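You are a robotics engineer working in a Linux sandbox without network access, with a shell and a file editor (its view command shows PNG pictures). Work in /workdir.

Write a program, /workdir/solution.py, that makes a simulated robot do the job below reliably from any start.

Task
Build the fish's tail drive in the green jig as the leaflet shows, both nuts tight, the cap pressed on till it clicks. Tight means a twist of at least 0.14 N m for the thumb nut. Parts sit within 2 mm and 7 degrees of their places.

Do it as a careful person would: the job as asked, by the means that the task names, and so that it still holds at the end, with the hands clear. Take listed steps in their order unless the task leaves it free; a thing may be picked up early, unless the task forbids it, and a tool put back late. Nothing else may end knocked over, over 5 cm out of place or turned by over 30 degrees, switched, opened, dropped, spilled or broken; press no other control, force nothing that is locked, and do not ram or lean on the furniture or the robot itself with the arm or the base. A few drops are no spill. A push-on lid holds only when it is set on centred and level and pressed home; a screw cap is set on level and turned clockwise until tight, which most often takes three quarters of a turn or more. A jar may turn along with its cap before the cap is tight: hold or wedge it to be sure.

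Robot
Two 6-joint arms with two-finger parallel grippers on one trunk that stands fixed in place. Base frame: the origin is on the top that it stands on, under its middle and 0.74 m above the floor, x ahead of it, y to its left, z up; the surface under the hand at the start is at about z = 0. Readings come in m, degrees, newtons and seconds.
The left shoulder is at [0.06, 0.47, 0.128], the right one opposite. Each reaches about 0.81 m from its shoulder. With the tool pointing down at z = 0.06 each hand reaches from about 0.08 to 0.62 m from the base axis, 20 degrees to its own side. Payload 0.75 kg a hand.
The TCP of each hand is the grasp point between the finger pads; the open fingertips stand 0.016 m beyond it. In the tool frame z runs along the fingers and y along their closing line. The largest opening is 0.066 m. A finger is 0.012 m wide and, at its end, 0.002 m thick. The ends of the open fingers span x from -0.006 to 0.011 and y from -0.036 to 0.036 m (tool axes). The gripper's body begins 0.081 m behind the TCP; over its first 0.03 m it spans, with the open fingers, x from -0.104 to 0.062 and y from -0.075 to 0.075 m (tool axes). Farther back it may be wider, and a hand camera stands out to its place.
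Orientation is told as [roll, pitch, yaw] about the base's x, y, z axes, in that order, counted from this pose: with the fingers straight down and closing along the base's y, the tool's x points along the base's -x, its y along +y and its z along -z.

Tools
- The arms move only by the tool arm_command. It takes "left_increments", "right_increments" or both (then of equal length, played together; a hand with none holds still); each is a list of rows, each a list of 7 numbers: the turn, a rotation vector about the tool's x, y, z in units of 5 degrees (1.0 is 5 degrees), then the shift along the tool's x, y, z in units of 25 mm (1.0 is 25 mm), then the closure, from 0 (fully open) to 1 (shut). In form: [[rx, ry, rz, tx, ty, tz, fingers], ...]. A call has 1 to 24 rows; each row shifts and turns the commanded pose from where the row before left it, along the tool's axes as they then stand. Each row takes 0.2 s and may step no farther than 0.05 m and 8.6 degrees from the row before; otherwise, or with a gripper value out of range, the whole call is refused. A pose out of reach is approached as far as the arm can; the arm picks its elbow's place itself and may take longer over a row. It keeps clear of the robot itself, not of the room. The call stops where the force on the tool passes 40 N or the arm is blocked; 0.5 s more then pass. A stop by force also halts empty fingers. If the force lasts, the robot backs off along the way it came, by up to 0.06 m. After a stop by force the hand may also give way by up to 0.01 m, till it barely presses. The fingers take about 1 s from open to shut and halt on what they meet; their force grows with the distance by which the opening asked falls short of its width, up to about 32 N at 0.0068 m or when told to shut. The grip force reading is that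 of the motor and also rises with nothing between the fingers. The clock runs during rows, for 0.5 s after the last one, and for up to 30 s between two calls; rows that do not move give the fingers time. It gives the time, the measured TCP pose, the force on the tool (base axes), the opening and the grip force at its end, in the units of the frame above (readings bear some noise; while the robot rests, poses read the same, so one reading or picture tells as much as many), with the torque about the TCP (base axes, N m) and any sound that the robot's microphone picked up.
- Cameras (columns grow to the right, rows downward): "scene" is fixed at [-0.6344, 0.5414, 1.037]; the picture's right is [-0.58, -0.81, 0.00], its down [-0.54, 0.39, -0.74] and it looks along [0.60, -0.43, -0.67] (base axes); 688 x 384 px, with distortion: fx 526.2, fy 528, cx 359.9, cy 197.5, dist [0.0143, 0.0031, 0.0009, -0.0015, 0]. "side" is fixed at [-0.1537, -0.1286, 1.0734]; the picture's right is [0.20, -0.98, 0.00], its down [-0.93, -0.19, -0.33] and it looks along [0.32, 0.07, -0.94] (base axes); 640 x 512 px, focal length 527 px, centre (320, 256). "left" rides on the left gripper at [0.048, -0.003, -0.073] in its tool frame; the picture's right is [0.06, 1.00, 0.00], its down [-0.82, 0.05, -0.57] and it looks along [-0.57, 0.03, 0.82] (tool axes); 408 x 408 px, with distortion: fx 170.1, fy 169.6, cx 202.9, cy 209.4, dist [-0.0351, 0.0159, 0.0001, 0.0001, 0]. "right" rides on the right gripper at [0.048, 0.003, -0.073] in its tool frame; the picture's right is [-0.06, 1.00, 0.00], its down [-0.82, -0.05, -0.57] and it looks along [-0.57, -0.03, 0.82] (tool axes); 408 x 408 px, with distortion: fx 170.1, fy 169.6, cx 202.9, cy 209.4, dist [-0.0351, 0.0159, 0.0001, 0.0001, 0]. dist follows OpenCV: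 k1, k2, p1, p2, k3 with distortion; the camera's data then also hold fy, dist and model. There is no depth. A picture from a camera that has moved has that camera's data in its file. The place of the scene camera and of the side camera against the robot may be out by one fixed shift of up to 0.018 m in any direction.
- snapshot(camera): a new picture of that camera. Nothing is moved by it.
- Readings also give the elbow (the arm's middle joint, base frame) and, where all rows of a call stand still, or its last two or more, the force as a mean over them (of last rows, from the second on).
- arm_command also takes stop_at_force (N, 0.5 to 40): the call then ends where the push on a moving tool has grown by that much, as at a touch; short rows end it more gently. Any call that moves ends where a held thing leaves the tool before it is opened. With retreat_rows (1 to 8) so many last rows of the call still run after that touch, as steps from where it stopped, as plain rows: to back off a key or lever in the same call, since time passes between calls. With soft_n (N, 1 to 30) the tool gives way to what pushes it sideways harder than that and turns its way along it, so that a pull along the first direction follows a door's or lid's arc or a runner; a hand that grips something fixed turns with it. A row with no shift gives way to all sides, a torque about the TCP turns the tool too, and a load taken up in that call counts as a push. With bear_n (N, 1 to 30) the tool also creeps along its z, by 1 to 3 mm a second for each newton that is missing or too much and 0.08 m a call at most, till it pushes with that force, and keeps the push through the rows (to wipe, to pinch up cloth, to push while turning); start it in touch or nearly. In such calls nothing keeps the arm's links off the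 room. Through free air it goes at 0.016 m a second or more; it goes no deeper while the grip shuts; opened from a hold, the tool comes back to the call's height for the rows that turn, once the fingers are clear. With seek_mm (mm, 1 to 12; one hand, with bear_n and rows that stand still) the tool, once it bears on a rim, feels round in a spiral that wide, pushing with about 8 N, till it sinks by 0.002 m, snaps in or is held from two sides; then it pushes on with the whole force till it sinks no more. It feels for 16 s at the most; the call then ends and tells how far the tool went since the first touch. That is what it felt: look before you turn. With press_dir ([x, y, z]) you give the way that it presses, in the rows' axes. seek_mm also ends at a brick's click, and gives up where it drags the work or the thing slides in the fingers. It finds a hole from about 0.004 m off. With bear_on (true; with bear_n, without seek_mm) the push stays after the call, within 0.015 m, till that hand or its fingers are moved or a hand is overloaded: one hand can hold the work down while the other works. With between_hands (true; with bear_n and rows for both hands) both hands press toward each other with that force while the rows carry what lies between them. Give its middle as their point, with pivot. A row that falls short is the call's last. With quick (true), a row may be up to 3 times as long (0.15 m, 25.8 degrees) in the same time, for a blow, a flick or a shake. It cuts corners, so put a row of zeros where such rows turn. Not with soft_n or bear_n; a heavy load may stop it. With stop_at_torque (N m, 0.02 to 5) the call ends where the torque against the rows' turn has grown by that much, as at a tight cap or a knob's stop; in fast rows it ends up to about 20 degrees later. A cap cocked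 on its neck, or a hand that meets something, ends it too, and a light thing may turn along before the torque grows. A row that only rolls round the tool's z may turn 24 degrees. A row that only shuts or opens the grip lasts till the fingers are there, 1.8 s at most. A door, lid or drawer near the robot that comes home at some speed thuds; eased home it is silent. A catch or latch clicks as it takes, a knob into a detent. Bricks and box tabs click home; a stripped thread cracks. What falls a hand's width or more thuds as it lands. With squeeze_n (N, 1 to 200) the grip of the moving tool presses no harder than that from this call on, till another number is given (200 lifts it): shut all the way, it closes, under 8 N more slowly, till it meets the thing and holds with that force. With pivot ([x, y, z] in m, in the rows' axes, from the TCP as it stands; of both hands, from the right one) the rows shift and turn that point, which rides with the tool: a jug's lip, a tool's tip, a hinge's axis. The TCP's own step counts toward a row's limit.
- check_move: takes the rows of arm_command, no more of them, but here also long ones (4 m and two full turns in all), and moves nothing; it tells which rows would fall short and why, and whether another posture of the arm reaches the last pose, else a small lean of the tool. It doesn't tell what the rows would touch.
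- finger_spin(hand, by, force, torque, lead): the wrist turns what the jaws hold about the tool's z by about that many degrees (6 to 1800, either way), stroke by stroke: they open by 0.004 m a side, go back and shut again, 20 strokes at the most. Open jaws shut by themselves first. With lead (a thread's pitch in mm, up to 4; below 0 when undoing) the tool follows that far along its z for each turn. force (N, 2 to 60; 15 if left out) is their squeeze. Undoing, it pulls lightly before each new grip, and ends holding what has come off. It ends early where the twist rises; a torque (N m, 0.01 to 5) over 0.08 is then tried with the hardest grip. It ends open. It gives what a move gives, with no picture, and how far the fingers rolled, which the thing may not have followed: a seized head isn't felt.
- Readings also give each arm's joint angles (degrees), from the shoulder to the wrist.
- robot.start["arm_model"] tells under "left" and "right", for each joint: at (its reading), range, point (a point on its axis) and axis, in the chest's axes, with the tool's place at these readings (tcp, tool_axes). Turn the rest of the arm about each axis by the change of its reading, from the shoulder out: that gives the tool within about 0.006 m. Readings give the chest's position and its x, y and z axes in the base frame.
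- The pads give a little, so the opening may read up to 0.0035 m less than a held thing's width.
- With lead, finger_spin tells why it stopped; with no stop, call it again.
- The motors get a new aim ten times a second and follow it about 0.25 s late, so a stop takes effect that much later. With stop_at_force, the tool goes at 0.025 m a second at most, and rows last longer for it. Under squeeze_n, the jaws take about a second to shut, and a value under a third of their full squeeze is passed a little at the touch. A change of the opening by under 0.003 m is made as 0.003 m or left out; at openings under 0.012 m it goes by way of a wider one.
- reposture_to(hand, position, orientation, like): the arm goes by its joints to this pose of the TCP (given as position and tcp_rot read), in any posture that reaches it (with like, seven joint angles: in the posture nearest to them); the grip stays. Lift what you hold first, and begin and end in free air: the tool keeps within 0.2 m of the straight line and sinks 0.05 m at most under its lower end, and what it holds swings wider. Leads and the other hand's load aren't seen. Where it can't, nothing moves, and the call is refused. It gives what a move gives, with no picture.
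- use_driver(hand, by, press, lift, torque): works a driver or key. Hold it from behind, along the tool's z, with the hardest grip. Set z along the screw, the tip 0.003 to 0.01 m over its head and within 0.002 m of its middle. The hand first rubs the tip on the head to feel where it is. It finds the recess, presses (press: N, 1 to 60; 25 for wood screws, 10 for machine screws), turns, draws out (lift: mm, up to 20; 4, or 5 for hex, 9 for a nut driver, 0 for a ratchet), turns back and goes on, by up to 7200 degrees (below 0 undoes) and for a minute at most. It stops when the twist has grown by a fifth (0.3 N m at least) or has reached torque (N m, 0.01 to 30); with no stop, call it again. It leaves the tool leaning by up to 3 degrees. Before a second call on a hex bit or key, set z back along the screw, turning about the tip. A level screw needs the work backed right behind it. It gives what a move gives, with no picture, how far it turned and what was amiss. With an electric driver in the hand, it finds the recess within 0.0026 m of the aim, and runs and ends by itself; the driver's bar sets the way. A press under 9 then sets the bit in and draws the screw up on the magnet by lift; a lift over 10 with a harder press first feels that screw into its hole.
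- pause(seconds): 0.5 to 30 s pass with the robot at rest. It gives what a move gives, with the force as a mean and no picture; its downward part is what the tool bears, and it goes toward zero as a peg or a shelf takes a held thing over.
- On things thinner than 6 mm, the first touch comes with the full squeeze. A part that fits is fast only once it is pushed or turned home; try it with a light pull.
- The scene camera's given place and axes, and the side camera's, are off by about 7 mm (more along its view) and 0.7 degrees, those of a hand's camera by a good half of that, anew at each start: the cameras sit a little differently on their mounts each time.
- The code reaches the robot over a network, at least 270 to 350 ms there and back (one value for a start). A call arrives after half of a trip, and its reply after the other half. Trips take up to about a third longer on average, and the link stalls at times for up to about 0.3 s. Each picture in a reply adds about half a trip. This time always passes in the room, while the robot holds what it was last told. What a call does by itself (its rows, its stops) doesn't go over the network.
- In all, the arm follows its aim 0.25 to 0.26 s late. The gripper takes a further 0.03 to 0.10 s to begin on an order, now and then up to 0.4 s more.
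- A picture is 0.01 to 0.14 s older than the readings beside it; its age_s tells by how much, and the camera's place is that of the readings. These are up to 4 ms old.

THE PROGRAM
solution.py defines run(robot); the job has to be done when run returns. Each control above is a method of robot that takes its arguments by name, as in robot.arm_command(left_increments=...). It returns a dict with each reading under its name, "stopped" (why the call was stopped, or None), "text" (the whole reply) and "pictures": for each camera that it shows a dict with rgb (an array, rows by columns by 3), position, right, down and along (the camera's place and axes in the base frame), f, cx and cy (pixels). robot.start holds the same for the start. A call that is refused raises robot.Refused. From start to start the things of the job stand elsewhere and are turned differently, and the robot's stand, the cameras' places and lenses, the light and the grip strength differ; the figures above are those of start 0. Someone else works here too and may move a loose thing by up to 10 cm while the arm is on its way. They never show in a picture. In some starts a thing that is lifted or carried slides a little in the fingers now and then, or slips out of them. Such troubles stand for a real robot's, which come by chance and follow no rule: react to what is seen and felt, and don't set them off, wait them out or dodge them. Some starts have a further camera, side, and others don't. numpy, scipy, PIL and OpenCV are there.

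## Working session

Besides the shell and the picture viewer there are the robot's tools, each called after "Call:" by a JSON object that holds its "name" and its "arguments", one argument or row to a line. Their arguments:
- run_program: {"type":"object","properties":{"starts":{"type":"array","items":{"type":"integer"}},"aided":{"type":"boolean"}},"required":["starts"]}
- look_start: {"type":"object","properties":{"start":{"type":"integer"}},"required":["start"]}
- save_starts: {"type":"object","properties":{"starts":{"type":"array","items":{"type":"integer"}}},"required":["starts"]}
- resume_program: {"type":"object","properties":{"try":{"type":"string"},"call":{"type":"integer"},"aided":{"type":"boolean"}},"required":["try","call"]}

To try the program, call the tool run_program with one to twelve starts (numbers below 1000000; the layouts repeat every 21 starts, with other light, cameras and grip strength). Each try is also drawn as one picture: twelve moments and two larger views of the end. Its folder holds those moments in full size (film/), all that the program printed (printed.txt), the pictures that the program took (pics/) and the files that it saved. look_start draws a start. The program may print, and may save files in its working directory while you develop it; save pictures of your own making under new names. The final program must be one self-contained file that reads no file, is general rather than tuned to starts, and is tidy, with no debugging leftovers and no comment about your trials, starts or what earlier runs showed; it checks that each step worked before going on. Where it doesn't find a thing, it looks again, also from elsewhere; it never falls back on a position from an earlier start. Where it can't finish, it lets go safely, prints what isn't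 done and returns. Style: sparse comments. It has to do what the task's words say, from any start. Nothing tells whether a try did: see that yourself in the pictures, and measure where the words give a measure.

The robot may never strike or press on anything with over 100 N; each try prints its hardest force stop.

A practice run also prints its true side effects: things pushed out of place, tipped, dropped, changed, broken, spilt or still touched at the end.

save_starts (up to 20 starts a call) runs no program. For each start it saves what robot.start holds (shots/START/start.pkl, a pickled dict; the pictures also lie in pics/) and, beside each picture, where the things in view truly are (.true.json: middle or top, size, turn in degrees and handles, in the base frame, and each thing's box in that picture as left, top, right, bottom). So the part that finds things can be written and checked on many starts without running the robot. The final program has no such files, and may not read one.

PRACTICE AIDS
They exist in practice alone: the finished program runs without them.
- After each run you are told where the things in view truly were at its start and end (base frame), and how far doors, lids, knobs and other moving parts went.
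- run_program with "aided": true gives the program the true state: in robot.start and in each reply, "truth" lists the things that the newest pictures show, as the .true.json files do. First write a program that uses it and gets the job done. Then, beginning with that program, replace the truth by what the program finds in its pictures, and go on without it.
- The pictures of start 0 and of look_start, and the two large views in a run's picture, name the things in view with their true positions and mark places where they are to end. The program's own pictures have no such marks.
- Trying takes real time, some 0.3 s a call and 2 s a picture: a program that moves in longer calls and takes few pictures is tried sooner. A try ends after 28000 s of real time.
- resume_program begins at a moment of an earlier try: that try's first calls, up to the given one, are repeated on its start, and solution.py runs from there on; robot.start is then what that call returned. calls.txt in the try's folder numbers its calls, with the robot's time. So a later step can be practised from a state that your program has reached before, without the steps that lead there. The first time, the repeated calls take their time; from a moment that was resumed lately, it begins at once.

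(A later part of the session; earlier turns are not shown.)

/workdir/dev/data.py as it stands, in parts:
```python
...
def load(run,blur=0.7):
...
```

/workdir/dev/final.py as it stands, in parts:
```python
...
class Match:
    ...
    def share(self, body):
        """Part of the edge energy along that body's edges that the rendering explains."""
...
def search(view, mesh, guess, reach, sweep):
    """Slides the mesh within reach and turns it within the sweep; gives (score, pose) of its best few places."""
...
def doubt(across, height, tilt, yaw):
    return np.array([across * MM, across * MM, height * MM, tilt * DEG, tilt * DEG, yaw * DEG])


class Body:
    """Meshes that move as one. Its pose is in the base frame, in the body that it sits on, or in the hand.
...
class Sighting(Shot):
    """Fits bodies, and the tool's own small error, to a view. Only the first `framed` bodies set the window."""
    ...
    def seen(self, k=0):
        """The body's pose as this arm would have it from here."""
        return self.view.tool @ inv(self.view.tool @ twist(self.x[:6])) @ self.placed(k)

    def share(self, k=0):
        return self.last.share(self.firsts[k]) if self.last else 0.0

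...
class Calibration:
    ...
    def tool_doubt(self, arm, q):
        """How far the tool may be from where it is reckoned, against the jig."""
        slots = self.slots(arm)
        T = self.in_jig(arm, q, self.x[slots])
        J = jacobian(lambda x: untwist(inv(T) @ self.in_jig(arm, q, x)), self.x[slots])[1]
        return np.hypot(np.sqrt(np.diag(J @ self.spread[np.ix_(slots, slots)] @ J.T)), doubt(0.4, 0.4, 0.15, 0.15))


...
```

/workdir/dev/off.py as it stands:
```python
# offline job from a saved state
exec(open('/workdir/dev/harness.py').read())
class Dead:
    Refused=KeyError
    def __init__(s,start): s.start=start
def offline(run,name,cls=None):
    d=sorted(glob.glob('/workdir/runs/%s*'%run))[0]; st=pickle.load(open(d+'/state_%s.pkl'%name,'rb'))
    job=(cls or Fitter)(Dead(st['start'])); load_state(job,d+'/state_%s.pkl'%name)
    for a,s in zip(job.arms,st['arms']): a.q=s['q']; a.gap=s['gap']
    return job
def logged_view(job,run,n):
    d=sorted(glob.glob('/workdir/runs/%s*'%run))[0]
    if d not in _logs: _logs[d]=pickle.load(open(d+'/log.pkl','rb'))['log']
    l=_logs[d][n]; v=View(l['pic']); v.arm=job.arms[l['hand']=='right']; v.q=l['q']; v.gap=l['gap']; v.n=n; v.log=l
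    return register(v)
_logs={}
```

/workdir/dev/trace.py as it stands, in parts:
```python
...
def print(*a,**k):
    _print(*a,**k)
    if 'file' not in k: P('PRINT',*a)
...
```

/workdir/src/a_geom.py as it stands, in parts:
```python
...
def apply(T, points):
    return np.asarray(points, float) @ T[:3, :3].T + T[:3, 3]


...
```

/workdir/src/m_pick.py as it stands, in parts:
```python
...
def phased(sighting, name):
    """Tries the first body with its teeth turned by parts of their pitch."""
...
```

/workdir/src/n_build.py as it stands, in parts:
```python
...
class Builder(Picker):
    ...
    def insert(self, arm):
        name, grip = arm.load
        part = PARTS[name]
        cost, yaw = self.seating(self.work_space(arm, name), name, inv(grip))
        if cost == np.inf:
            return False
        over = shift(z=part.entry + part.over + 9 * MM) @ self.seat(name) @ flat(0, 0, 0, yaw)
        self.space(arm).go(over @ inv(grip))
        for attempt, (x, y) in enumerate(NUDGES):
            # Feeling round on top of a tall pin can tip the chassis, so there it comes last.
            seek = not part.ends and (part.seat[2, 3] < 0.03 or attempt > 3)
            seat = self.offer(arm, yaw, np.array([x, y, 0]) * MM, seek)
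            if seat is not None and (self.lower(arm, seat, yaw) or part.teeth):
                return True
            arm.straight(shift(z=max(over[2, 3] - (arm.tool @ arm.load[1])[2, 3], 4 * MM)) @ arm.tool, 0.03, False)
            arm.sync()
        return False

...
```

Call:
{"name": "run_program", "arguments": {
  "starts": [190,192,195,196,197,199,200,202,205,206],
  "aided": true
}}

```text
start 190: the program ran to its end; ended at 392 s after 155 calls; force stops 0; side effects: none; picture: runs/056_start190/film.png
truly, at the start (base frame, m): drive chassis middle [0.229, 0.339, 0.024], turned 146.0 degrees; drive motor middle [0.005, 0.16, 0.008], turned 12.0 degrees; crown gear middle [0.259, 0.222, 0.008], turned -55.0 degrees; middle gear middle [0.203, 0.192, 0.008], turned -95.0 degrees; sector gear middle [0.234, 0.087, 0.017], turned -70.0 degrees; gear bridge middle [0.038, -0.235, 0.015], turned -104.0 degrees; fin arm middle [0.201, -0.144, 0.011], turned 87.0 degrees; tail fin middle [0.279, -0.271, 0.095], turned 0.0 degrees; thumb nut middle [0.246, -0.021, 0.008], turned -5.0 degrees; thumb nut middle [0.111, -0.34, 0.008], turned 176.0 degrees; shaft cap middle [0.319, -0.03, 0.007], turned -48.0 degrees; leaflet middle [0.483, 0.177, 0.133], turned -79.0 degrees; fin stand middle [0.279, -0.271, 0.012], turned -90.0 degrees; bridge rest middle [0.037, -0.237, 0.006], turned -104.0 degrees
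truly, at the end (base frame, m): drive chassis middle [0.166, 0.049, 0.034], turned -90.0 degrees; drive motor middle [0.005, 0.16, 0.008], turned 12.0 degrees; crown gear middle [0.262, 0.218, 0.008], turned -16.0 degrees; middle gear middle [0.203, 0.192, 0.008], turned -95.0 degrees; sector gear middle [0.234, 0.087, 0.017], turned -70.0 degrees; gear bridge middle [0.038, -0.235, 0.015], turned -104.0 degrees; fin arm middle [0.201, -0.144, 0.011], turned 87.0 degrees; tail fin middle [0.279, -0.271, 0.095], turned 0.0 degrees; thumb nut middle [0.246, -0.021, 0.008], turned -5.0 degrees; thumb nut middle [0.111, -0.34, 0.008], turned 176.0 degrees; shaft cap middle [0.319, -0.03, 0.007], turned -48.0 degrees; fin stand middle [0.279, -0.271, 0.012], turned -90.0 degrees; leaflet middle [0.483, 0.177, 0.133], turned -79.0 degrees; bridge rest middle [0.037, -0.237, 0.006], turned -104.0 degrees
the chassis does not go into its seat; trying again
the fingers did not close on the crown; trying again
FAILED at install crown TypeError("can't multiply sequence by non-int of type 'numpy.bool'")

start 192: the program ran to its end; ended at 369 s after 135 calls; force stops 0; side effects: none; picture: runs/056_start192/film.png
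truly, at the start (base frame, m): drive chassis middle [0.202, 0.313, 0.024], turned -125.0 degrees; drive motor middle [0.071, 0.202, 0.008], turned -109.0 degrees; crown gear middle [0.012, 0.121, 0.008], turned 119.0 degrees; middle gear middle [0.238, 0.078, 0.008], turned 25.0 degrees; sector gear middle [0.069, 0.316, 0.017], turned -67.0 degrees; gear bridge middle [0.027, -0.177, 0.015], turned -96.0 degrees; fin arm middle [0.219, -0.195, 0.011], turned 88.0 degrees; tail fin middle [0.172, -0.326, 0.095], turned 30.0 degrees; thumb nut middle [0.266, -0.057, 0.008], turned -135.0 degrees; thumb nut middle [0.213, -0.132, 0.008], turned 48.0 degrees; shaft cap middle [0.071, 0.019, 0.007], turned -161.0 degrees; fin stand middle [0.172, -0.326, 0.012], turned -60.0 degrees
truly, at the end (base frame, m): drive chassis middle [0.165, 0.001, 0.034], turned -90.0 degrees; drive motor middle [0.071, 0.202, 0.008], turned -109.0 degrees; crown gear middle [0.012, 0.121, 0.008], turned 119.0 degrees; middle gear middle [0.238, 0.078, 0.008], turned 25.0 degrees; sector gear middle [0.069, 0.316, 0.017], turned -67.0 degrees; gear bridge middle [0.027, -0.177, 0.015], turned -96.0 degrees; fin arm middle [0.219, -0.195, 0.011], turned 88.0 degrees; tail fin middle [0.172, -0.326, 0.095], turned 30.0 degrees; thumb nut middle [0.266, -0.057, 0.008], turned -135.0 degrees; thumb nut middle [0.213, -0.132, 0.008], turned 48.0 degrees; shaft cap middle [0.071, 0.019, 0.007], turned -161.0 degrees; fin stand middle [0.172, -0.326, 0.012], turned -60.0 degrees
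FAILED at install crown TypeError("can't multiply sequence by non-int of type 'numpy.bool'")

start 195: the program ran to its end; ended at 313 s after 113 calls; force stops 0; side effects: none; picture: runs/056_start195/film.png
truly, at the start (base frame, m): drive chassis middle [0.279, 0.104, 0.024], turned -50.0 degrees; drive motor middle [0.197, 0.405, 0.008], turned -97.0 degrees; crown gear middle [0.27, 0.239, 0.008], turned 151.0 degrees; middle gear middle [0.1, 0.183, 0.008], turned -54.0 degrees; sector gear middle [0.275, -0.021, 0.017], turned 50.0 degrees; gear bridge middle [0.093, -0.124, 0.015], turned -69.0 degrees; fin arm middle [0.101, -0.297, 0.011], turned 6.0 degrees; tail fin middle [0.21, -0.261, 0.095], turned 7.0 degrees; thumb nut middle [0.018, -0.16, 0.008], turned -25.0 degrees; thumb nut middle [0.058, -0.284, 0.008], turned -6.0 degrees; shaft cap middle [0.267, -0.136, 0.007], turned -153.0 degrees; leaflet middle [0.494, 0.012, 0.133], turned -98.0 degrees; fin stand middle [0.21, -0.261, 0.012], turned -83.0 degrees; bridge rest middle [0.094, -0.126, 0.006], turned -69.0 degrees
truly, at the end (base frame, m): drive chassis middle [0.165, 0.05, 0.034], turned -90.0 degrees; drive motor middle [0.197, 0.405, 0.008], turned -97.0 degrees; crown gear middle [0.27, 0.239, 0.008], turned 151.0 degrees; middle gear middle [0.1, 0.183, 0.008], turned -54.0 degrees; sector gear middle [0.275, -0.021, 0.017], turned 50.0 degrees; gear bridge middle [0.093, -0.124, 0.015], turned -69.0 degrees; fin arm middle [0.101, -0.297, 0.011], turned 6.0 degrees; tail fin middle [0.21, -0.261, 0.095], turned 7.0 degrees; thumb nut middle [0.018, -0.16, 0.008], turned -25.0 degrees; thumb nut middle [0.058, -0.284, 0.008], turned -6.0 degrees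; shaft cap middle [0.267, -0.136, 0.007], turned -153.0 degrees; fin stand middle [0.21, -0.261, 0.012], turned -83.0 degrees
FAILED at install crown TypeError("can't multiply sequence by non-int of type 'numpy.bool'")

start 196: the program ran to its end; ended at 363 s after 129 calls; force stops 0; side effects: none; picture: runs/056_start196/film.png
truly, at the start (base frame, m): drive chassis middle [0.067, 0.201, 0.024], turned 91.0 degrees; drive motor middle [0.162, 0.193, 0.008], turned -61.0 degrees; crown gear middle [0.076, 0.066, 0.008], turned -150.0 degrees; middle gear middle [0.168, 0.317, 0.008], turned 74.0 degrees; sector gear middle [0.148, 0.112, 0.017], turned -108.0 degrees; gear bridge middle [0.026, -0.281, 0.015], turned -92.0 degrees; fin arm middle [0.009, -0.116, 0.011], turned -93.0 degrees; tail fin middle [0.359, -0.245, 0.095], turned 32.0 degrees; thumb nut middle [0.202, -0.334, 0.008], turned -97.0 degrees; thumb nut middle [0.268, -0.046, 0.008], turned 72.0 degrees; shaft cap middle [0.301, -0.381, 0.007], turned -116.0 degrees; fin stand middle [0.359, -0.245, 0.012], turned -58.0 degrees; bridge rest middle [0.026, -0.284, 0.006], turned -92.0 degrees; leaflet middle [0.468, 0.1, 0.133], turned -78.0 degrees
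truly, at the end (base frame, m): drive chassis middle [0.164, -0.05, 0.034], turned -90.0 degrees; drive motor middle [0.162, 0.193, 0.008], turned -61.0 degrees; crown gear middle [0.076, 0.066, 0.008], turned -148.0 degrees; middle gear middle [0.168, 0.317, 0.008], turned 74.0 degrees; sector gear middle [0.148, 0.112, 0.017], turned -108.0 degrees; gear bridge middle [0.026, -0.281, 0.015], turned -92.0 degrees; fin arm middle [0.009, -0.116, 0.011], turned -93.0 degrees; tail fin middle [0.359, -0.245, 0.095], turned 32.0 degrees; thumb nut middle [0.202, -0.334, 0.008], turned -97.0 degrees; thumb nut middle [0.268, -0.046, 0.008], turned 72.0 degrees; shaft cap middle [0.301, -0.381, 0.007], turned -116.0 degrees; fin stand middle [0.359, -0.245, 0.012], turned -58.0 degrees; bridge rest middle [0.026, -0.284, 0.006], turned -92.0 degrees
FAILED at install crown TypeError("can't multiply sequence by non-int of type 'numpy.bool'")

start 197: the program ran to its end; ended at 314 s after 117 calls; force stops 0; side effects: none; picture: runs/056_start197/film.png
truly, at the start (base frame, m): drive chassis middle [0.214, -0.387, 0.024], turned -107.0 degrees; drive motor middle [0.295, -0.153, 0.008], turned -59.0 degrees; crown gear middle [0.064, -0.237, 0.008], turned 69.0 degrees; middle gear middle [0.252, -0.217, 0.008], turned 158.0 degrees; sector gear middle [0.119, -0.336, 0.017], turned 146.0 degrees; gear bridge middle [0.263, 0.184, 0.015], turned 60.0 degrees; fin arm middle [0.03, -0.135, 0.011], turned 54.0 degrees; tail fin middle [-0.03, 0.267, 0.095], turned 167.0 degrees; thumb nut middle [0.074, 0.086, 0.008], turned -179.0 degrees; thumb nut middle [-0.046, 0.14, 0.008], turned 26.0 degrees; shaft cap middle [0.023, 0.122, 0.007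], turned -164.0 degrees; bridge rest middle [0.264, 0.186, 0.006], turned 60.0 degrees
truly, at the end (base frame, m): drive chassis middle [0.136, -0.05, 0.034], turned 90.0 degrees; drive motor middle [0.295, -0.153, 0.008], turned -59.0 degrees; crown gear middle [0.064, -0.236, 0.008], turned 69.0 degrees; middle gear middle [0.252, -0.217, 0.008], turned 158.0 degrees; sector gear middle [0.119, -0.336, 0.017], turned 146.0 degrees; gear bridge middle [0.263, 0.184, 0.015], turned 60.0 degrees; fin arm middle [0.03, -0.135, 0.011], turned 54.0 degrees; tail fin middle [-0.03, 0.267, 0.095], turned 167.0 degrees; thumb nut middle [0.074, 0.086, 0.008], turned -179.0 degrees; thumb nut middle [-0.046, 0.14, 0.008], turned 26.0 degrees; shaft cap middle [0.023, 0.122, 0.007], turned -164.0 degrees; bridge rest middle [0.264, 0.186, 0.006], turned 60.0 degrees; fin stand middle [-0.03, 0.267, 0.012], turned 77.0 degrees
FAILED at install crown TypeError("can't multiply sequence by non-int of type 'numpy.bool'")

start 199: the program ran to its end; ended at 329 s after 120 calls; force stops 0; side effects: none; picture: runs/056_start199/film.png
truly, at the start (base frame, m): drive chassis middle [0.076, 0.243, 0.024], turned 18.0 degrees; drive motor middle [0.304, -0.04, 0.008], turned -43.0 degrees; crown gear middle [0.184, 0.331, 0.008], turned 154.0 degrees; middle gear middle [0.047, 0.077, 0.008], turned -111.0 degrees; sector gear middle [0.246, -0.099, 0.017], turned 14.0 degrees; gear bridge middle [0.032, -0.215, 0.015], turned -108.0 degrees; fin arm middle [0.152, -0.27, 0.011], turned 31.0 degrees; tail fin middle [0.277, -0.314, 0.095], turned -4.0 degrees; thumb nut middle [0.146, -0.179, 0.008], turned 49.0 degrees; thumb nut middle [0.035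, -0.343, 0.008], turned 173.0 degrees; shaft cap middle [0.322, -0.409, 0.007], turned 113.0 degrees; leaflet middle [0.51, -0.066, 0.133], turned -96.0 degrees; fin stand middle [0.277, -0.314, 0.012], turned -94.0 degrees; bridge rest middle [0.031, -0.217, 0.006], turned -108.0 degrees
truly, at the end (base frame, m): drive chassis middle [0.166, -0.001, 0.034], turned -90.0 degrees; drive motor middle [0.304, -0.04, 0.008], turned -43.0 degrees; crown gear middle [0.183, 0.33, 0.008], turned 139.0 degrees; middle gear middle [0.047, 0.077, 0.008], turned -111.0 degrees; sector gear middle [0.246, -0.099, 0.017], turned 14.0 degrees; gear bridge middle [0.032, -0.215, 0.015], turned -108.0 degrees; fin arm middle [0.152, -0.27, 0.011], turned 31.0 degrees; tail fin middle [0.277, -0.314, 0.095], turned -4.0 degrees; thumb nut middle [0.146, -0.179, 0.008], turned 49.0 degrees; thumb nut middle [0.035, -0.343, 0.008], turned 173.0 degrees; shaft cap middle [0.322, -0.409, 0.007], turned 113.0 degrees; fin stand middle [0.277, -0.314, 0.012], turned -94.0 degrees; bridge rest middle [0.031, -0.217, 0.006], turned -108.0 degrees
FAILED at install crown TypeError("can't multiply sequence by non-int of type 'numpy.bool'")

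start 200: the simulator could not run this start; take another

start 202: the program ran to its end; ended at 323 s after 117 calls; force stops 0; side effects: none; picture: runs/056_start202/film.png
truly, at the start (base frame, m): drive chassis middle [0.226, 0.297, 0.024], turned -105.0 degrees; drive motor middle [0.088, 0.126, 0.008], turned 177.0 degrees; crown gear middle [0.183, 0.138, 0.008], turned 172.0 degrees; middle gear middle [0.244, 0.064, 0.008], turned -118.0 degrees; sector gear middle [0.259, -0.09, 0.017], turned -17.0 degrees; gear bridge middle [0.026, -0.171, 0.015], turned -82.0 degrees; fin arm middle [0.166, -0.327, 0.011], turned -14.0 degrees; tail fin middle [0.256, -0.372, 0.095], turned 0.0 degrees; thumb nut middle [0.098, -0.304, 0.008], turned 68.0 degrees; thumb nut middle [0.244, -0.184, 0.008], turned -166.0 degrees; shaft cap middle [0.304, -0.218, 0.007], turned 158.0 degrees; leaflet middle [0.475, 0.055, 0.133], turned -101.0 degrees; fin stand middle [0.256, -0.372, 0.012], turned -90.0 degrees; bridge rest middle [0.027, -0.174, 0.006], turned -82.0 degrees
truly, at the end (base frame, m): drive chassis middle [0.165, -0.049, 0.034], turned -90.0 degrees; drive motor middle [0.088, 0.126, 0.008], turned 177.0 degrees; crown gear middle [0.183, 0.138, 0.008], turned 171.0 degrees; middle gear middle [0.244, 0.064, 0.008], turned -118.0 degrees; sector gear middle [0.259, -0.09, 0.017], turned -17.0 degrees; gear bridge middle [0.026, -0.171, 0.015], turned -82.0 degrees; fin arm middle [0.166, -0.327, 0.011], turned -14.0 degrees; tail fin middle [0.256, -0.372, 0.095], turned 0.0 degrees; thumb nut middle [0.098, -0.304, 0.008], turned 68.0 degrees; thumb nut middle [0.244, -0.184, 0.008], turned -166.0 degrees; shaft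 cap middle [0.304, -0.218, 0.007], turned 158.0 degrees; fin stand middle [0.256, -0.372, 0.012], turned -90.0 degrees
FAILED at install crown TypeError("can't multiply sequence by non-int of type 'numpy.bool'")

start 205: the program ran to its end; ended at 424 s after 167 calls; force stops 0; side effects: none; picture: runs/056_start205/film.png
truly, at the start (base frame, m): drive chassis middle [0.107, 0.179, 0.024], turned 157.0 degrees; drive motor middle [0.088, 0.051, 0.008], turned -122.0 degrees; crown gear middle [0.334, -0.053, 0.008], turned 139.0 degrees; middle gear middle [-0.029, 0.167, 0.008], turned -127.0 degrees; sector gear middle [0.232, 0.1, 0.017], turned 1.0 degrees; gear bridge middle [0.079, -0.266, 0.015], turned -89.0 degrees; fin arm middle [0.261, -0.079, 0.011], turned 17.0 degrees; tail fin middle [0.21, -0.301, 0.095], turned 2.0 degrees; thumb nut middle [0.36, -0.169, 0.008], turned -78.0 degrees; thumb nut middle [0.126, -0.359, 0.008], turned -55.0 degrees; shaft cap middle [0.138, -0.227, 0.007], turned 122.0 degrees; leaflet middle [0.499, 0.044, 0.133], turned -87.0 degrees; fin stand middle [0.21, -0.301, 0.012], turned -88.0 degrees; bridge rest middle [0.079, -0.268, 0.006], turned -89.0 degrees
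truly, at the end (base frame, m): drive chassis middle [0.164, -0.05, 0.034], turned -90.0 degrees; drive motor middle [0.088, 0.051, 0.008], turned -122.0 degrees; crown gear middle [0.333, -0.055, 0.008], turned 104.0 degrees; middle gear middle [-0.029, 0.167, 0.008], turned -127.0 degrees; sector gear middle [0.232, 0.1, 0.017], turned 1.0 degrees; gear bridge middle [0.079, -0.266, 0.015], turned -89.0 degrees; fin arm middle [0.261, -0.079, 0.011], turned 17.0 degrees; tail fin middle [0.21, -0.301, 0.095], turned 2.0 degrees; thumb nut middle [0.36, -0.169, 0.008], turned -78.0 degrees; thumb nut middle [0.126, -0.359, 0.008], turned -55.0 degrees; shaft cap middle [0.138, -0.227, 0.007], turned 122.0 degrees; fin stand middle [0.21, -0.301, 0.012], turned -88.0 degrees; bridge rest middle [0.079, -0.268, 0.006], turned -89.0 degrees
the fingers did not close on the crown; trying again
the right arm stopped: stopped in row 3 (right hand): the held thing left the tool; the commanded pose is now the measured one; trying again
the fingers did not close on the crown; trying again
FAILED at install crown TypeError("can't multiply sequence by non-int of type 'numpy.bool'")

start 206: the program ran to its end; ended at 334 s after 118 calls; force stops 0; side effects: none; picture: runs/056_start206/film.png
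truly, at the start (base frame, m): drive chassis middle [0.155, 0.216, 0.024], turned -81.0 degrees; drive motor middle [0.229, 0.084, 0.008], turned 77.0 degrees; crown gear middle [0.405, 0.19, 0.008], turned -82.0 degrees; middle gear middle [-0.007, 0.154, 0.008], turned 70.0 degrees; sector gear middle [0.292, 0.129, 0.017], turned 52.0 degrees; gear bridge middle [0.024, -0.17, 0.015], turned -66.0 degrees; fin arm middle [0.187, -0.34, 0.011], turned 170.0 degrees; tail fin middle [0.277, -0.372, 0.095], turned 14.0 degrees; thumb nut middle [0.304, -0.184, 0.008], turned 93.0 degrees; thumb nut middle [0.095, -0.308, 0.008], turned 18.0 degrees; shaft cap middle [0.23, -0.149, 0.007], turned -81.0 degrees; leaflet middle [0.475, -0.096, 0.133], turned -93.0 degrees; fin stand middle [0.277, -0.372, 0.012], turned -76.0 degrees; bridge rest middle [0.025, -0.172, 0.006], turned -66.0 degrees
truly, at the end (base frame, m): drive chassis middle [0.164, -0.051, 0.034], turned -90.0 degrees; drive motor middle [0.229, 0.084, 0.008], turned 77.0 degrees; crown gear middle [0.405, 0.189, 0.008], turned -81.0 degrees; middle gear middle [-0.007, 0.154, 0.008], turned 70.0 degrees; sector gear middle [0.292, 0.129, 0.017], turned 52.0 degrees; gear bridge middle [0.024, -0.17, 0.015], turned -66.0 degrees; fin arm middle [0.187, -0.34, 0.011], turned 170.0 degrees; tail fin middle [0.277, -0.372, 0.095], turned 14.0 degrees; thumb nut middle [0.304, -0.184, 0.008], turned 93.0 degrees; thumb nut middle [0.095, -0.308, 0.008], turned 18.0 degrees; shaft cap middle [0.23, -0.149, 0.007], turned -81.0 degrees; fin stand middle [0.277, -0.372, 0.012], turned -76.0 degrees
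FAILED at install crown TypeError("can't multiply sequence by non-int of type 'numpy.bool'")
```

```bash
cd /workdir; sed -i "s/seek = not part.ends and (part.seat\[2, 3\] < 0.03 or attempt > 3)/seek = bool(not part.ends and (part.seat[2, 3] < 0.03 or attempt > 3))/" src/n_build.py; awk '/install crown/,/END/' runs/056_start205/trace.txt | cut -c1-200; echo; awk '/install chassis/,/END/' runs/056_start190/trace.txt | cut -c1-200 | grep -v "   offset" | head -70
```

```text
[97] ==== install crown t=284 cpu 61 mem 369
[97] plan crown cost 0.5 right yaw 60 lean 0
[102]  loose crown pic 32 share 0.81 moved [0.2 1.8 0.4 0.  0.  1. ] [330.9 -55.8   0.4] yaw 1.0 tilt 0.0 TRUTH [334. -53.] yaw 139 tilt 0 z [ 0. 16.]
[106]  loose crown pic 33 share 0.65 moved [-0.1 -0.   0.1  0.   0.  -0.2] [330.8 -55.9   0.4] yaw 0.8 tilt 0.0 TRUTH [334. -53.] yaw 139 tilt 0 z [ 0. 16.]
[108]   gap 22.3
[109]   SHUT FAILED
[109] PRINT the fingers did not close on the crown; trying again
[110] ==== install crown t=313 cpu 62 mem 369
[110] plan crown cost 0.5 right yaw 45 lean 0
[114]  loose crown pic 34 share 0.82 moved [-0.7 -2.3 -0.   0.   0.  -1.3] [330.1 -58.2   0.4] yaw -0.5 tilt 0.0 TRUTH [333. -55.] yaw 150 tilt 0 z [ 0. 16.]
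[118]  loose crown pic 35 share 0.66 moved [ 0.3  0.4 -0.   0.   0.  -0. ] [330.5 -57.8   0.4] yaw -0.5 tilt 0.0 TRUTH [333. -55.] yaw 150 tilt 0 z [ 0. 16.]
[120]  loose crown pic 36 share 0.64 moved [-0.  -0.2  0.   0.   0.  -0. ] [330.4 -58.    0.4] yaw -0.6 tilt 0.0 TRUTH [333. -55.] yaw 150 tilt 0 z [ 0. 16.]
[122]    !!  stopped in row 3 (right hand): the held thing left the tool; the commanded pose is now the measured one
[122] PRINT the right arm stopped: stopped in row 3 (right hand): the held thing left the tool; the commanded pose is now the measured one; trying again
[125] ==== install crown t=337 cpu 63 mem 369
[125] plan crown cost 0.5 right yaw 75 lean 0
[129]  loose crown pic 37 share 0.81 moved [-0.5  0.1  0.1  0.   0.  -1.2] [329.9 -57.9   0.5] yaw -1.8 tilt 0.0 TRUTH [333. -55.] yaw 136 tilt 0 z [ 0. 16.]
[133]  loose crown pic 38 share 0.67 moved [ 0.2  0.2 -0.1  0.   0.  -0.1] [330.1 -57.7   0.4] yaw -1.9 tilt 0.0 TRUTH [333. -55.] yaw 136 tilt 0 z [ 0. 16.]
[135]  loose crown pic 39 share 0.67 moved [ 0.  -0.  -0.   0.   0.   0.2] [330.1 -57.8   0.4] yaw -1.7 tilt 0.0 TRUTH [333. -55.] yaw 136 tilt 0 z [ 0. 16.]
[137]   gap 22.3
[138]   SHUT FAILED
[138] PRINT the fingers did not close on the crown; trying again
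[139] ==== install crown t=360 cpu 64 mem 369
[139] plan crown cost 0.5 right yaw 90 lean 0
[143]  loose crown pic 40 share 0.79 moved [ 0.   0.   0.1  0.   0.  -1.4] [330.2 -57.7   0.5] yaw -3.1 tilt 0.0 TRUTH [333. -55.] yaw 135 tilt 0 z [ 0. 16.]
[147]  loose crown pic 41 share 0.69 moved [-0.1 -0.2 -0.1  0.   0.  -0.1] [330.  -58.    0.4] yaw -3.2 tilt 0.0 TRUTH [333. -55.] yaw 135 tilt 0 z [ 0. 16.]
[151]  held crown pic 42 share 0.38 change [-0.1 -0.1 -0.1  0.3  0.   0.2 -0.3] gap 7.7 TRUTH [334. -55.] yaw 134 tilt 0 z [24. 40.]
[154]   OFFER [0. 0.]
[155]  works crown pic 43 shares [0.59 0.85 0.79] tool [ 0.  -0.2  0.4 -0.2  0.2 -0.1] first [ 0.2 -0.   0.1  0.3 -0.  -0.1 -1.2] off [-0.9 -0.2 22.5 -0.1  0.5 74.8]
[156]    offset [ 0.4 16.5] xy [0.3 0.3] F [-0.7 -2.8 -0.8]
[157] END Traceback (most recent call last):

[53] ==== install chassis t=145 cpu 37 mem 327
[53] plan chassis cost 0.3 left yaw 0 lean 0
[59]  loose chassis pic 22 share 0.82 moved [  -0.3    1.5    0.2   -0.    -0.  -179.7] [234.6 335.1   0.2] yaw 145.8 tilt 0.0 TRUTH [229. 339.] yaw 146 tilt 0 z [ 0. 47.]
[59] plan chassis cost 1.2 left yaw 180 lean 8
[63]  loose chassis pic 23 share 0.84 moved [0.4 0.1 0.  0.  0.  0.1] [234.3 335.2   0.3] yaw 145.9 tilt 0.0 TRUTH [229. 339.] yaw 146 tilt 0 z [ 0. 47.]
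[67]  loose chassis pic 24 share 0.52 moved [-0.3 -0.   0.1  0.   0.  -0.1] [234.6 335.1   0.4] yaw 145.8 tilt 0.0 TRUTH [229. 339.] yaw 146 tilt 0 z [ 0. 47.]
[71]  held chassis pic 25 share 0.60 change [ 0.  -0.1  0.  -0.7  0.1 -0.  -0.8] gap 51.4 TRUTH [228. 339.] yaw 146 tilt 0 z [24. 71.]
[71]   PUT BACK
[77] PRINT the chassis does not go into its seat; trying again
[78] ==== install chassis t=220 cpu 42 mem 359
[78] plan chassis cost 2.0 left yaw 180 lean 16
[82]  loose chassis pic 26 share 0.82 moved [-0.6 -0.6 -0.1  0.   0.   0.1] [235.3 335.2   0.3] yaw 145.8 tilt 0.0 TRUTH [230. 339.] yaw 146 tilt 0 z [ 0. 47.]
[86]  loose chassis pic 27 share 0.58 moved [-0.2 -0.1  0.1  0.   0.  -0. ] [235.5 335.1   0.3] yaw 145.8 tilt 0.0 TRUTH [230. 339.] yaw 146 tilt 0 z [ 0. 47.]
[90]  held chassis pic 28 share 0.62 change [ 0.2 -0.1 -0.1 -0.4  0.2 -0.  -0.9] gap 51.4 TRUTH [230. 338.] yaw 146 tilt 0 z [25. 72.]
[94]   OFFER [0. 0.]
[95]  works chassis pic 29 shares [0.63 0.75] tool [ 0.2  0.2  0.3 -0.3 -0.  -0.1] first [-0.1 -0.   0.1  0.2 -0.   0.  -0.8] off [-0.1 -0.1 14.7 -0.3 -0.  -0. ]
[102]  works chassis pic 30 shares [0.69 0.82] tool [ 0.2 -0.2  0.5 -1.  -0.1 -0.3] first [-0.  -0.1  0.1 -0.2 -0.2  0.  -1. ] off [ 0.4  0.2  1.8 -1.  -0.  -0. ]
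[104]  works chassis pic 31 shares [0.73 0.84] tool [ 0.1  0.2  0.5 -0.5  0.1 -0.2] first [-0.  -0.   0.  -0.1 -0.   0.  -0.9] off [ 0.4  0.3 -0.3  0.2 -0.1  0. ]
[111]  seated chassis pic 32 shares [0.8  0.81] tool [-0.4  0.  -0.2  0.2  0.7  0. ] off [ 0.5  0.1  0.7  0.4  0.1 -0. ] TRUTH [165.  49.] yaw -90 tilt 0 z [10. 57.]
[111]  CHECK chassis 0.0 TRUTH [165.  49.] yaw -90 tilt 0 z [10. 57.]
[111] STATE chassis call 111 t=300
[112] ==== install crown t=303 cpu 60 mem 364
[112] plan crown cost 0.4 left yaw 315 lean 0
[116]  loose crown pic 33 share 0.80 moved [ 0.4 -1.3  0.4  0.   0.   0.4] [264.1 217.4   0.4] yaw 0.4 tilt 0.0 TRUTH [259. 222.] yaw -55 tilt 0 z [ 0. 16.]
[120]  loose crown pic 34 share 0.65 moved [-0.  -0.  -0.1  0.   0.   0.1] [264.1 217.4   0.3] yaw 0.4 tilt 0.0 TRUTH [259. 222.] yaw -55 tilt 0 z [ 0. 16.]
[121]    ?? MOVED crown [259. 222.   8.] [262. 219.   8.] tilt 0
[122]   gap 22.6
[123]   SHUT FAILED
[123] PRINT the fingers did not close on the crown; trying again
[124] ==== install crown t=324 cpu 61 mem 364
[124] plan crown cost 0.4 left yaw 300 lean 0
[128]  loose crown pic 35 share 0.79 moved [ 0.9 -4.3  0.1  0.   0.  -2.7] [265.  213.2   0.4] yaw -2.2 tilt 0.0 TRUTH [261. 218.] yaw -44 tilt 0 z [ 0. 16.]
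[132]  loose crown pic 36 share 0.66 moved [ 0.7  0.2 -0.   0.   0.  -0. ] [265.7 213.4   0.4] yaw -2.2 tilt 0.0 TRUTH [261. 218.] yaw -44 tilt 0 z [ 0. 16.]
[134]  loose crown pic 37 share 0.66 moved [ 0.1  0.5 -0.   0.   0.   0.2] [265.9 213.9   0.4] yaw -2.1 tilt 0.0 TRUTH [261. 218.] yaw -44 tilt 0 z [ 0. 16.]
[138]  held crown pic 38 share 0.53 change [-0.4  0.7 -1.  -2.1 -1.4 -3.8 -2.9] gap 8.1 TRUTH [260. 219.] yaw -32 tilt 0 z [25. 41.]
[141]   OFFER [0. 0.]
[142]  works crown pic 39 shares [0.62 0.79 0.76] tool [ 0.3 -0.1  0.1  0.3 -0.  -0. ] first [-0.4  0.6 -0.2  1.6  1.   2.5 -2.6] off [-0.6  0.  21.1  0.2  1.8 77.6]
[146] END Traceback (most recent call last):
```

```bash
cd /workdir; python - <<'E'
import glob,re,collections,numpy as np
R=collections.defaultdict(list)
for f in sorted(glob.glob('runs/05[56]*/trace.txt')):
    last=None; held=None; lz=None
    for l in open(f):
        m=re.search(r' loose (\w+).*\] \[(.*?)\] yaw',l)
        if m: lz=float(m.group(2).split()[2])
        m=re.search(r' held (\w+).*change \[(.*?)\]',l)
        if m: held=float(m.group(2).split()[-1])
        m=re.search(r' works (\w+).*first \[(.*?)\] off \[(.*?)\]',l)
        if m: last=(m.group(1),float(m.group(2).split()[-1]),float(m.group(3).split()[2]))
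        m=re.search(r' seated (\w+).* off \[(.*?)\]',l)
        if m and last: R[last[0]].append((lz%12 if lz>6 and lz>=12 else lz-12*(lz>6),held,last[1],last[2],float(m.group(2).split()[2]))); last=None
for k,v in R.items():
    print(k); 
    for name,row in zip(('loose z','held n','last n','last off','seated'),np.array(v).T): print('  ',name.ljust(9),' '.join('%5.1f'%x for x in row))
E
```

```text
chassis
   loose z    -0.1   0.6   0.1  -0.1  -0.0   0.0  -0.1   0.3   0.1   0.1   0.2   0.1  -0.0   0.2   0.6  -0.1
   held n      0.0  -1.1  -0.3   0.5   0.2   0.2   0.4  -0.9  -0.2   0.1  -0.3   0.1  -0.2  -0.5  -1.3   0.4
   last n      0.4  -1.2  -0.4   0.4   0.0   0.1   0.0  -0.9  -0.2  -0.2  -0.3  -0.1  -0.3  -0.6  -1.1   0.2
   last off    0.5   0.5   0.4   0.8   0.7   0.8   0.6  -0.3   0.3   0.3   0.5   0.8   0.1   0.0   0.9   0.6
   seated      0.7   0.3   0.4   0.1  -0.2   1.2   0.6   0.7   0.1   0.1   0.2   0.6   0.8   0.7   0.5  -0.0
crown
   loose z    -0.1   0.0   0.2  -0.4  -0.2   0.4  -0.3
   held n      1.0  -0.4  -0.8  -0.0   1.2  -0.9   1.0
   last n      0.7  -0.1  -0.8   0.3   0.0  -1.1   0.6
   last off    0.9  -0.0   3.8   3.1   0.1  -0.1   0.7
   seated      0.3  -0.2  -0.1  -0.1  -0.1   0.2   0.2
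motor
   loose z    -0.1   0.3  -0.2  -0.3  -0.2   0.1  -0.3
   held n      0.3  -0.6   0.5  -0.1  -0.3  -1.3   0.5
   last n     -0.1  -0.4   0.1  -0.7  -0.2  -0.1  -0.4
   last off    0.5  -0.2   0.8   0.1  -0.4   1.3   0.2
   seated      1.2   0.6   1.1   0.3   1.1   1.4   0.7
middle
   loose z    -0.4  -0.1  -0.2  -0.7  -0.2  -0.2  -0.3
   held n      1.6   0.9   1.5   1.9   1.1   0.7   1.5
   last n     -0.3   0.0   0.8   1.2  -0.9   0.5   0.8
   last off    0.4  -0.1   0.5   1.0  -0.0   0.0   0.5
   seated      0.3   0.8   0.3   0.1  -0.6   0.4   0.4
sector
   loose z     0.2   0.3   0.4  -0.2   0.0   0.1  -0.3
   held n     -0.8  -0.5   0.1   0.4   0.5   0.4   1.6
   last n     -1.9  -0.7  -0.2   0.5  -0.9  -0.2  -1.0
   last off   -0.5  -0.1   0.2   0.6   0.2  -0.8  -0.4
   seated      0.4  -0.5   0.4   0.0   0.0   0.4   0.8
bridge
   loose z     0.5   0.2   0.3   0.0   0.5   0.1   0.2
   held n      0.4   1.8   0.0   0.9   0.3   1.0   0.5
   last n      1.5  -1.0   0.5  -0.6   2.1  -0.9   0.4
   last off   -0.2   2.0   2.1   0.7   0.4   1.3   0.6
   seated      0.6   0.4   2.1   0.1   0.4   0.5  -0.1
nut
   loose z    -0.2  -0.2   0.2  -0.0   0.3   0.1   0.0  -0.4   0.0   0.4   0.2  -0.0
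   held n      1.3   0.5   0.5   0.5  -0.3   0.1   1.9   2.2   1.1  -0.7   0.1   0.6
   last n      0.8  -0.7  -0.1  -0.4  -1.2  -0.4   0.5   0.1   0.4   1.6   0.8  -0.1
   last off    0.1  -0.4  -0.0  -0.3  -0.0  -0.2   0.6   0.5  -0.0   1.5   0.2  -0.5
   seated      0.1   1.2   0.8   1.5  -0.3   0.7   0.3   0.2  -0.1  -0.4   0.3   0.5
arm
   loose z    -0.5  -0.0  -0.2  -0.1  -0.1
   held n      1.3  -1.2   0.2  -0.5   2.8
   last n     -0.2  -0.9   0.3  -0.1   1.8
   last off    0.3  -1.0  -0.5  -0.3   0.7
   seated     -0.2   0.1  -0.8   0.1  -0.4
cap
   loose z    -0.8  -0.2  -0.3  -0.4  -0.7
   held n      2.2   1.9   1.7   3.1   2.2
   last n     -1.1  -1.9  -2.9   1.8   2.1
   last off   -0.1   0.2  -0.3   0.6   0.5
   seated     -0.4  -0.3  -1.2  -1.5  -1.0
fin
   loose z    -0.6  -0.2   0.1  -0.4  -0.5
   held n      3.6   1.2  -0.7   0.6   1.4
   last n      5.4   1.0  -0.3   4.0   2.2
   last off   -1.5  -0.1  -0.7   0.4  -0.7
   seated     -0.3  -0.5  -1.1  -1.2  -0.7
```

```bash
cd /workdir; cat > dev/ed.py <<'E'
def sub(f,a,b,n=1):
    s=open('/workdir/src/'+f).read(); assert s.count(a)==n,(f,a,s.count(a)); open('/workdir/src/'+f,'w').write(s.replace(a,b))
def between(f,a,b,new):
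    s=open('/workdir/src/'+f).read(); i=s.index(a); j=s.index(b,i) if b else len(s); open('/workdir/src/'+f,'w').write(s[:i]+new+s[j:])
E
cat > dev/u4.py <<'E'
exec(open('/workdir/dev/off.py').read())
for run,n in (('056_start205',33),('056_start190',34),('056_start199',None),('056_start196',None)):
    job=offline(run,'chassis'); a=job.arms[0]; print(a.chain.limits/DEG) if n==33 else None
    L=pickle.load(open(glob.glob('/workdir/runs/%s*'%run)[0]+'/log.pkl','rb'))['log']
    for k in [i for i,l in enumerate(L) if 'crown' in l['note'] and not l['load']]:
        v=logged_view(job,run,k); d=job.calibration.tool_doubt(v.arm,v.q)*U
        t=[t for t in L[k]['truth'] if 'crown' in t['name']][0]
        T=job.things['crown'].copy(); T[2,3]=0; T=search(v,MESH['crown'],T,.014,0)[0][1]
        s=phased(Sighting(v,[Body(MESH['crown'],T,doubt(3,5,.3,8),depth=.01*MM)],1,doubt(.1,.1,.2,.1),(3,2)),'crown')
        tips=apply(v.tool,[PAD,0,TIP])
        print(run,k,'doubt',d.round(1),'raw z %.1f'%(s.seen()[2,3]*1e3),'tips z %.1f'%(tips[2]*1e3),'%.2f'%s.share())
E
export OMP_NUM_THREADS=1 OPENBLAS_NUM_THREADS=1; python dev/u4.py
```

```text
[[-175. -104.    2. -175. -105. -175.]
 [ 175.   70.  178.  175.  126.  175.]]
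056_start205 32 doubt [0.6 0.6 0.5 0.2 0.2 0.2] raw z 1.6 tips z 30.9 0.81
056_start205 33 doubt [0.6 0.6 0.5 0.2 0.2 0.2] raw z 1.6 tips z 5.8 0.65
056_start205 34 doubt [0.6 0.6 0.5 0.2 0.2 0.2] raw z 1.7 tips z 30.6 0.82
056_start205 35 doubt [0.6 0.6 0.5 0.2 0.2 0.2] raw z 1.4 tips z 8.5 0.66
056_start205 36 doubt [0.6 0.6 0.5 0.2 0.2 0.2] raw z 1.5 tips z 5.7 0.65
056_start205 37 doubt [0.6 0.5 0.5 0.2 0.2 0.2] raw z 2.1 tips z 30.4 0.80
056_start205 38 doubt [0.6 0.6 0.5 0.2 0.2 0.2] raw z 1.4 tips z 6.5 0.67
056_start205 39 doubt [0.6 0.6 0.5 0.2 0.2 0.2] raw z 1.4 tips z 5.6 0.67
056_start205 40 doubt [0.6 0.5 0.5 0.2 0.2 0.2] raw z 2.0 tips z 32.5 0.79
056_start205 41 doubt [0.6 0.6 0.5 0.2 0.2 0.2] raw z 1.5 tips z 7.3 0.69
056_start190 33 doubt [0.9 0.5 0.7 0.2 0.2 0.2] raw z 1.8 tips z 30.5 0.80
056_start190 34 doubt [1.  0.6 0.8 0.2 0.2 0.2] raw z 1.3 tips z 6.0 0.66
056_start190 35 doubt [0.9 0.6 0.7 0.2 0.2 0.2] raw z 1.7 tips z 30.5 0.79
056_start190 36 doubt [1.  0.6 0.8 0.2 0.2 0.2] raw z 1.5 tips z 6.7 0.66
056_start190 37 doubt [1.  0.6 0.8 0.2 0.2 0.2] raw z 1.5 tips z 6.6 0.67
056_start199 30 doubt [1.1 0.6 0.8 0.2 0.2 0.2] raw z 0.0 tips z 32.8 0.81
056_start199 31 doubt [1.5 0.6 0.9 0.2 0.3 0.2] raw z -0.7 tips z 6.3 0.68
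056_start196 31 doubt [0.7 1.1 0.6 0.3 0.2 0.2] raw z 1.9 tips z 30.8 0.77
056_start196 32 doubt [0.7 1.2 0.7 0.3 0.2 0.2] raw z 0.3 tips z 6.5 0.65
```

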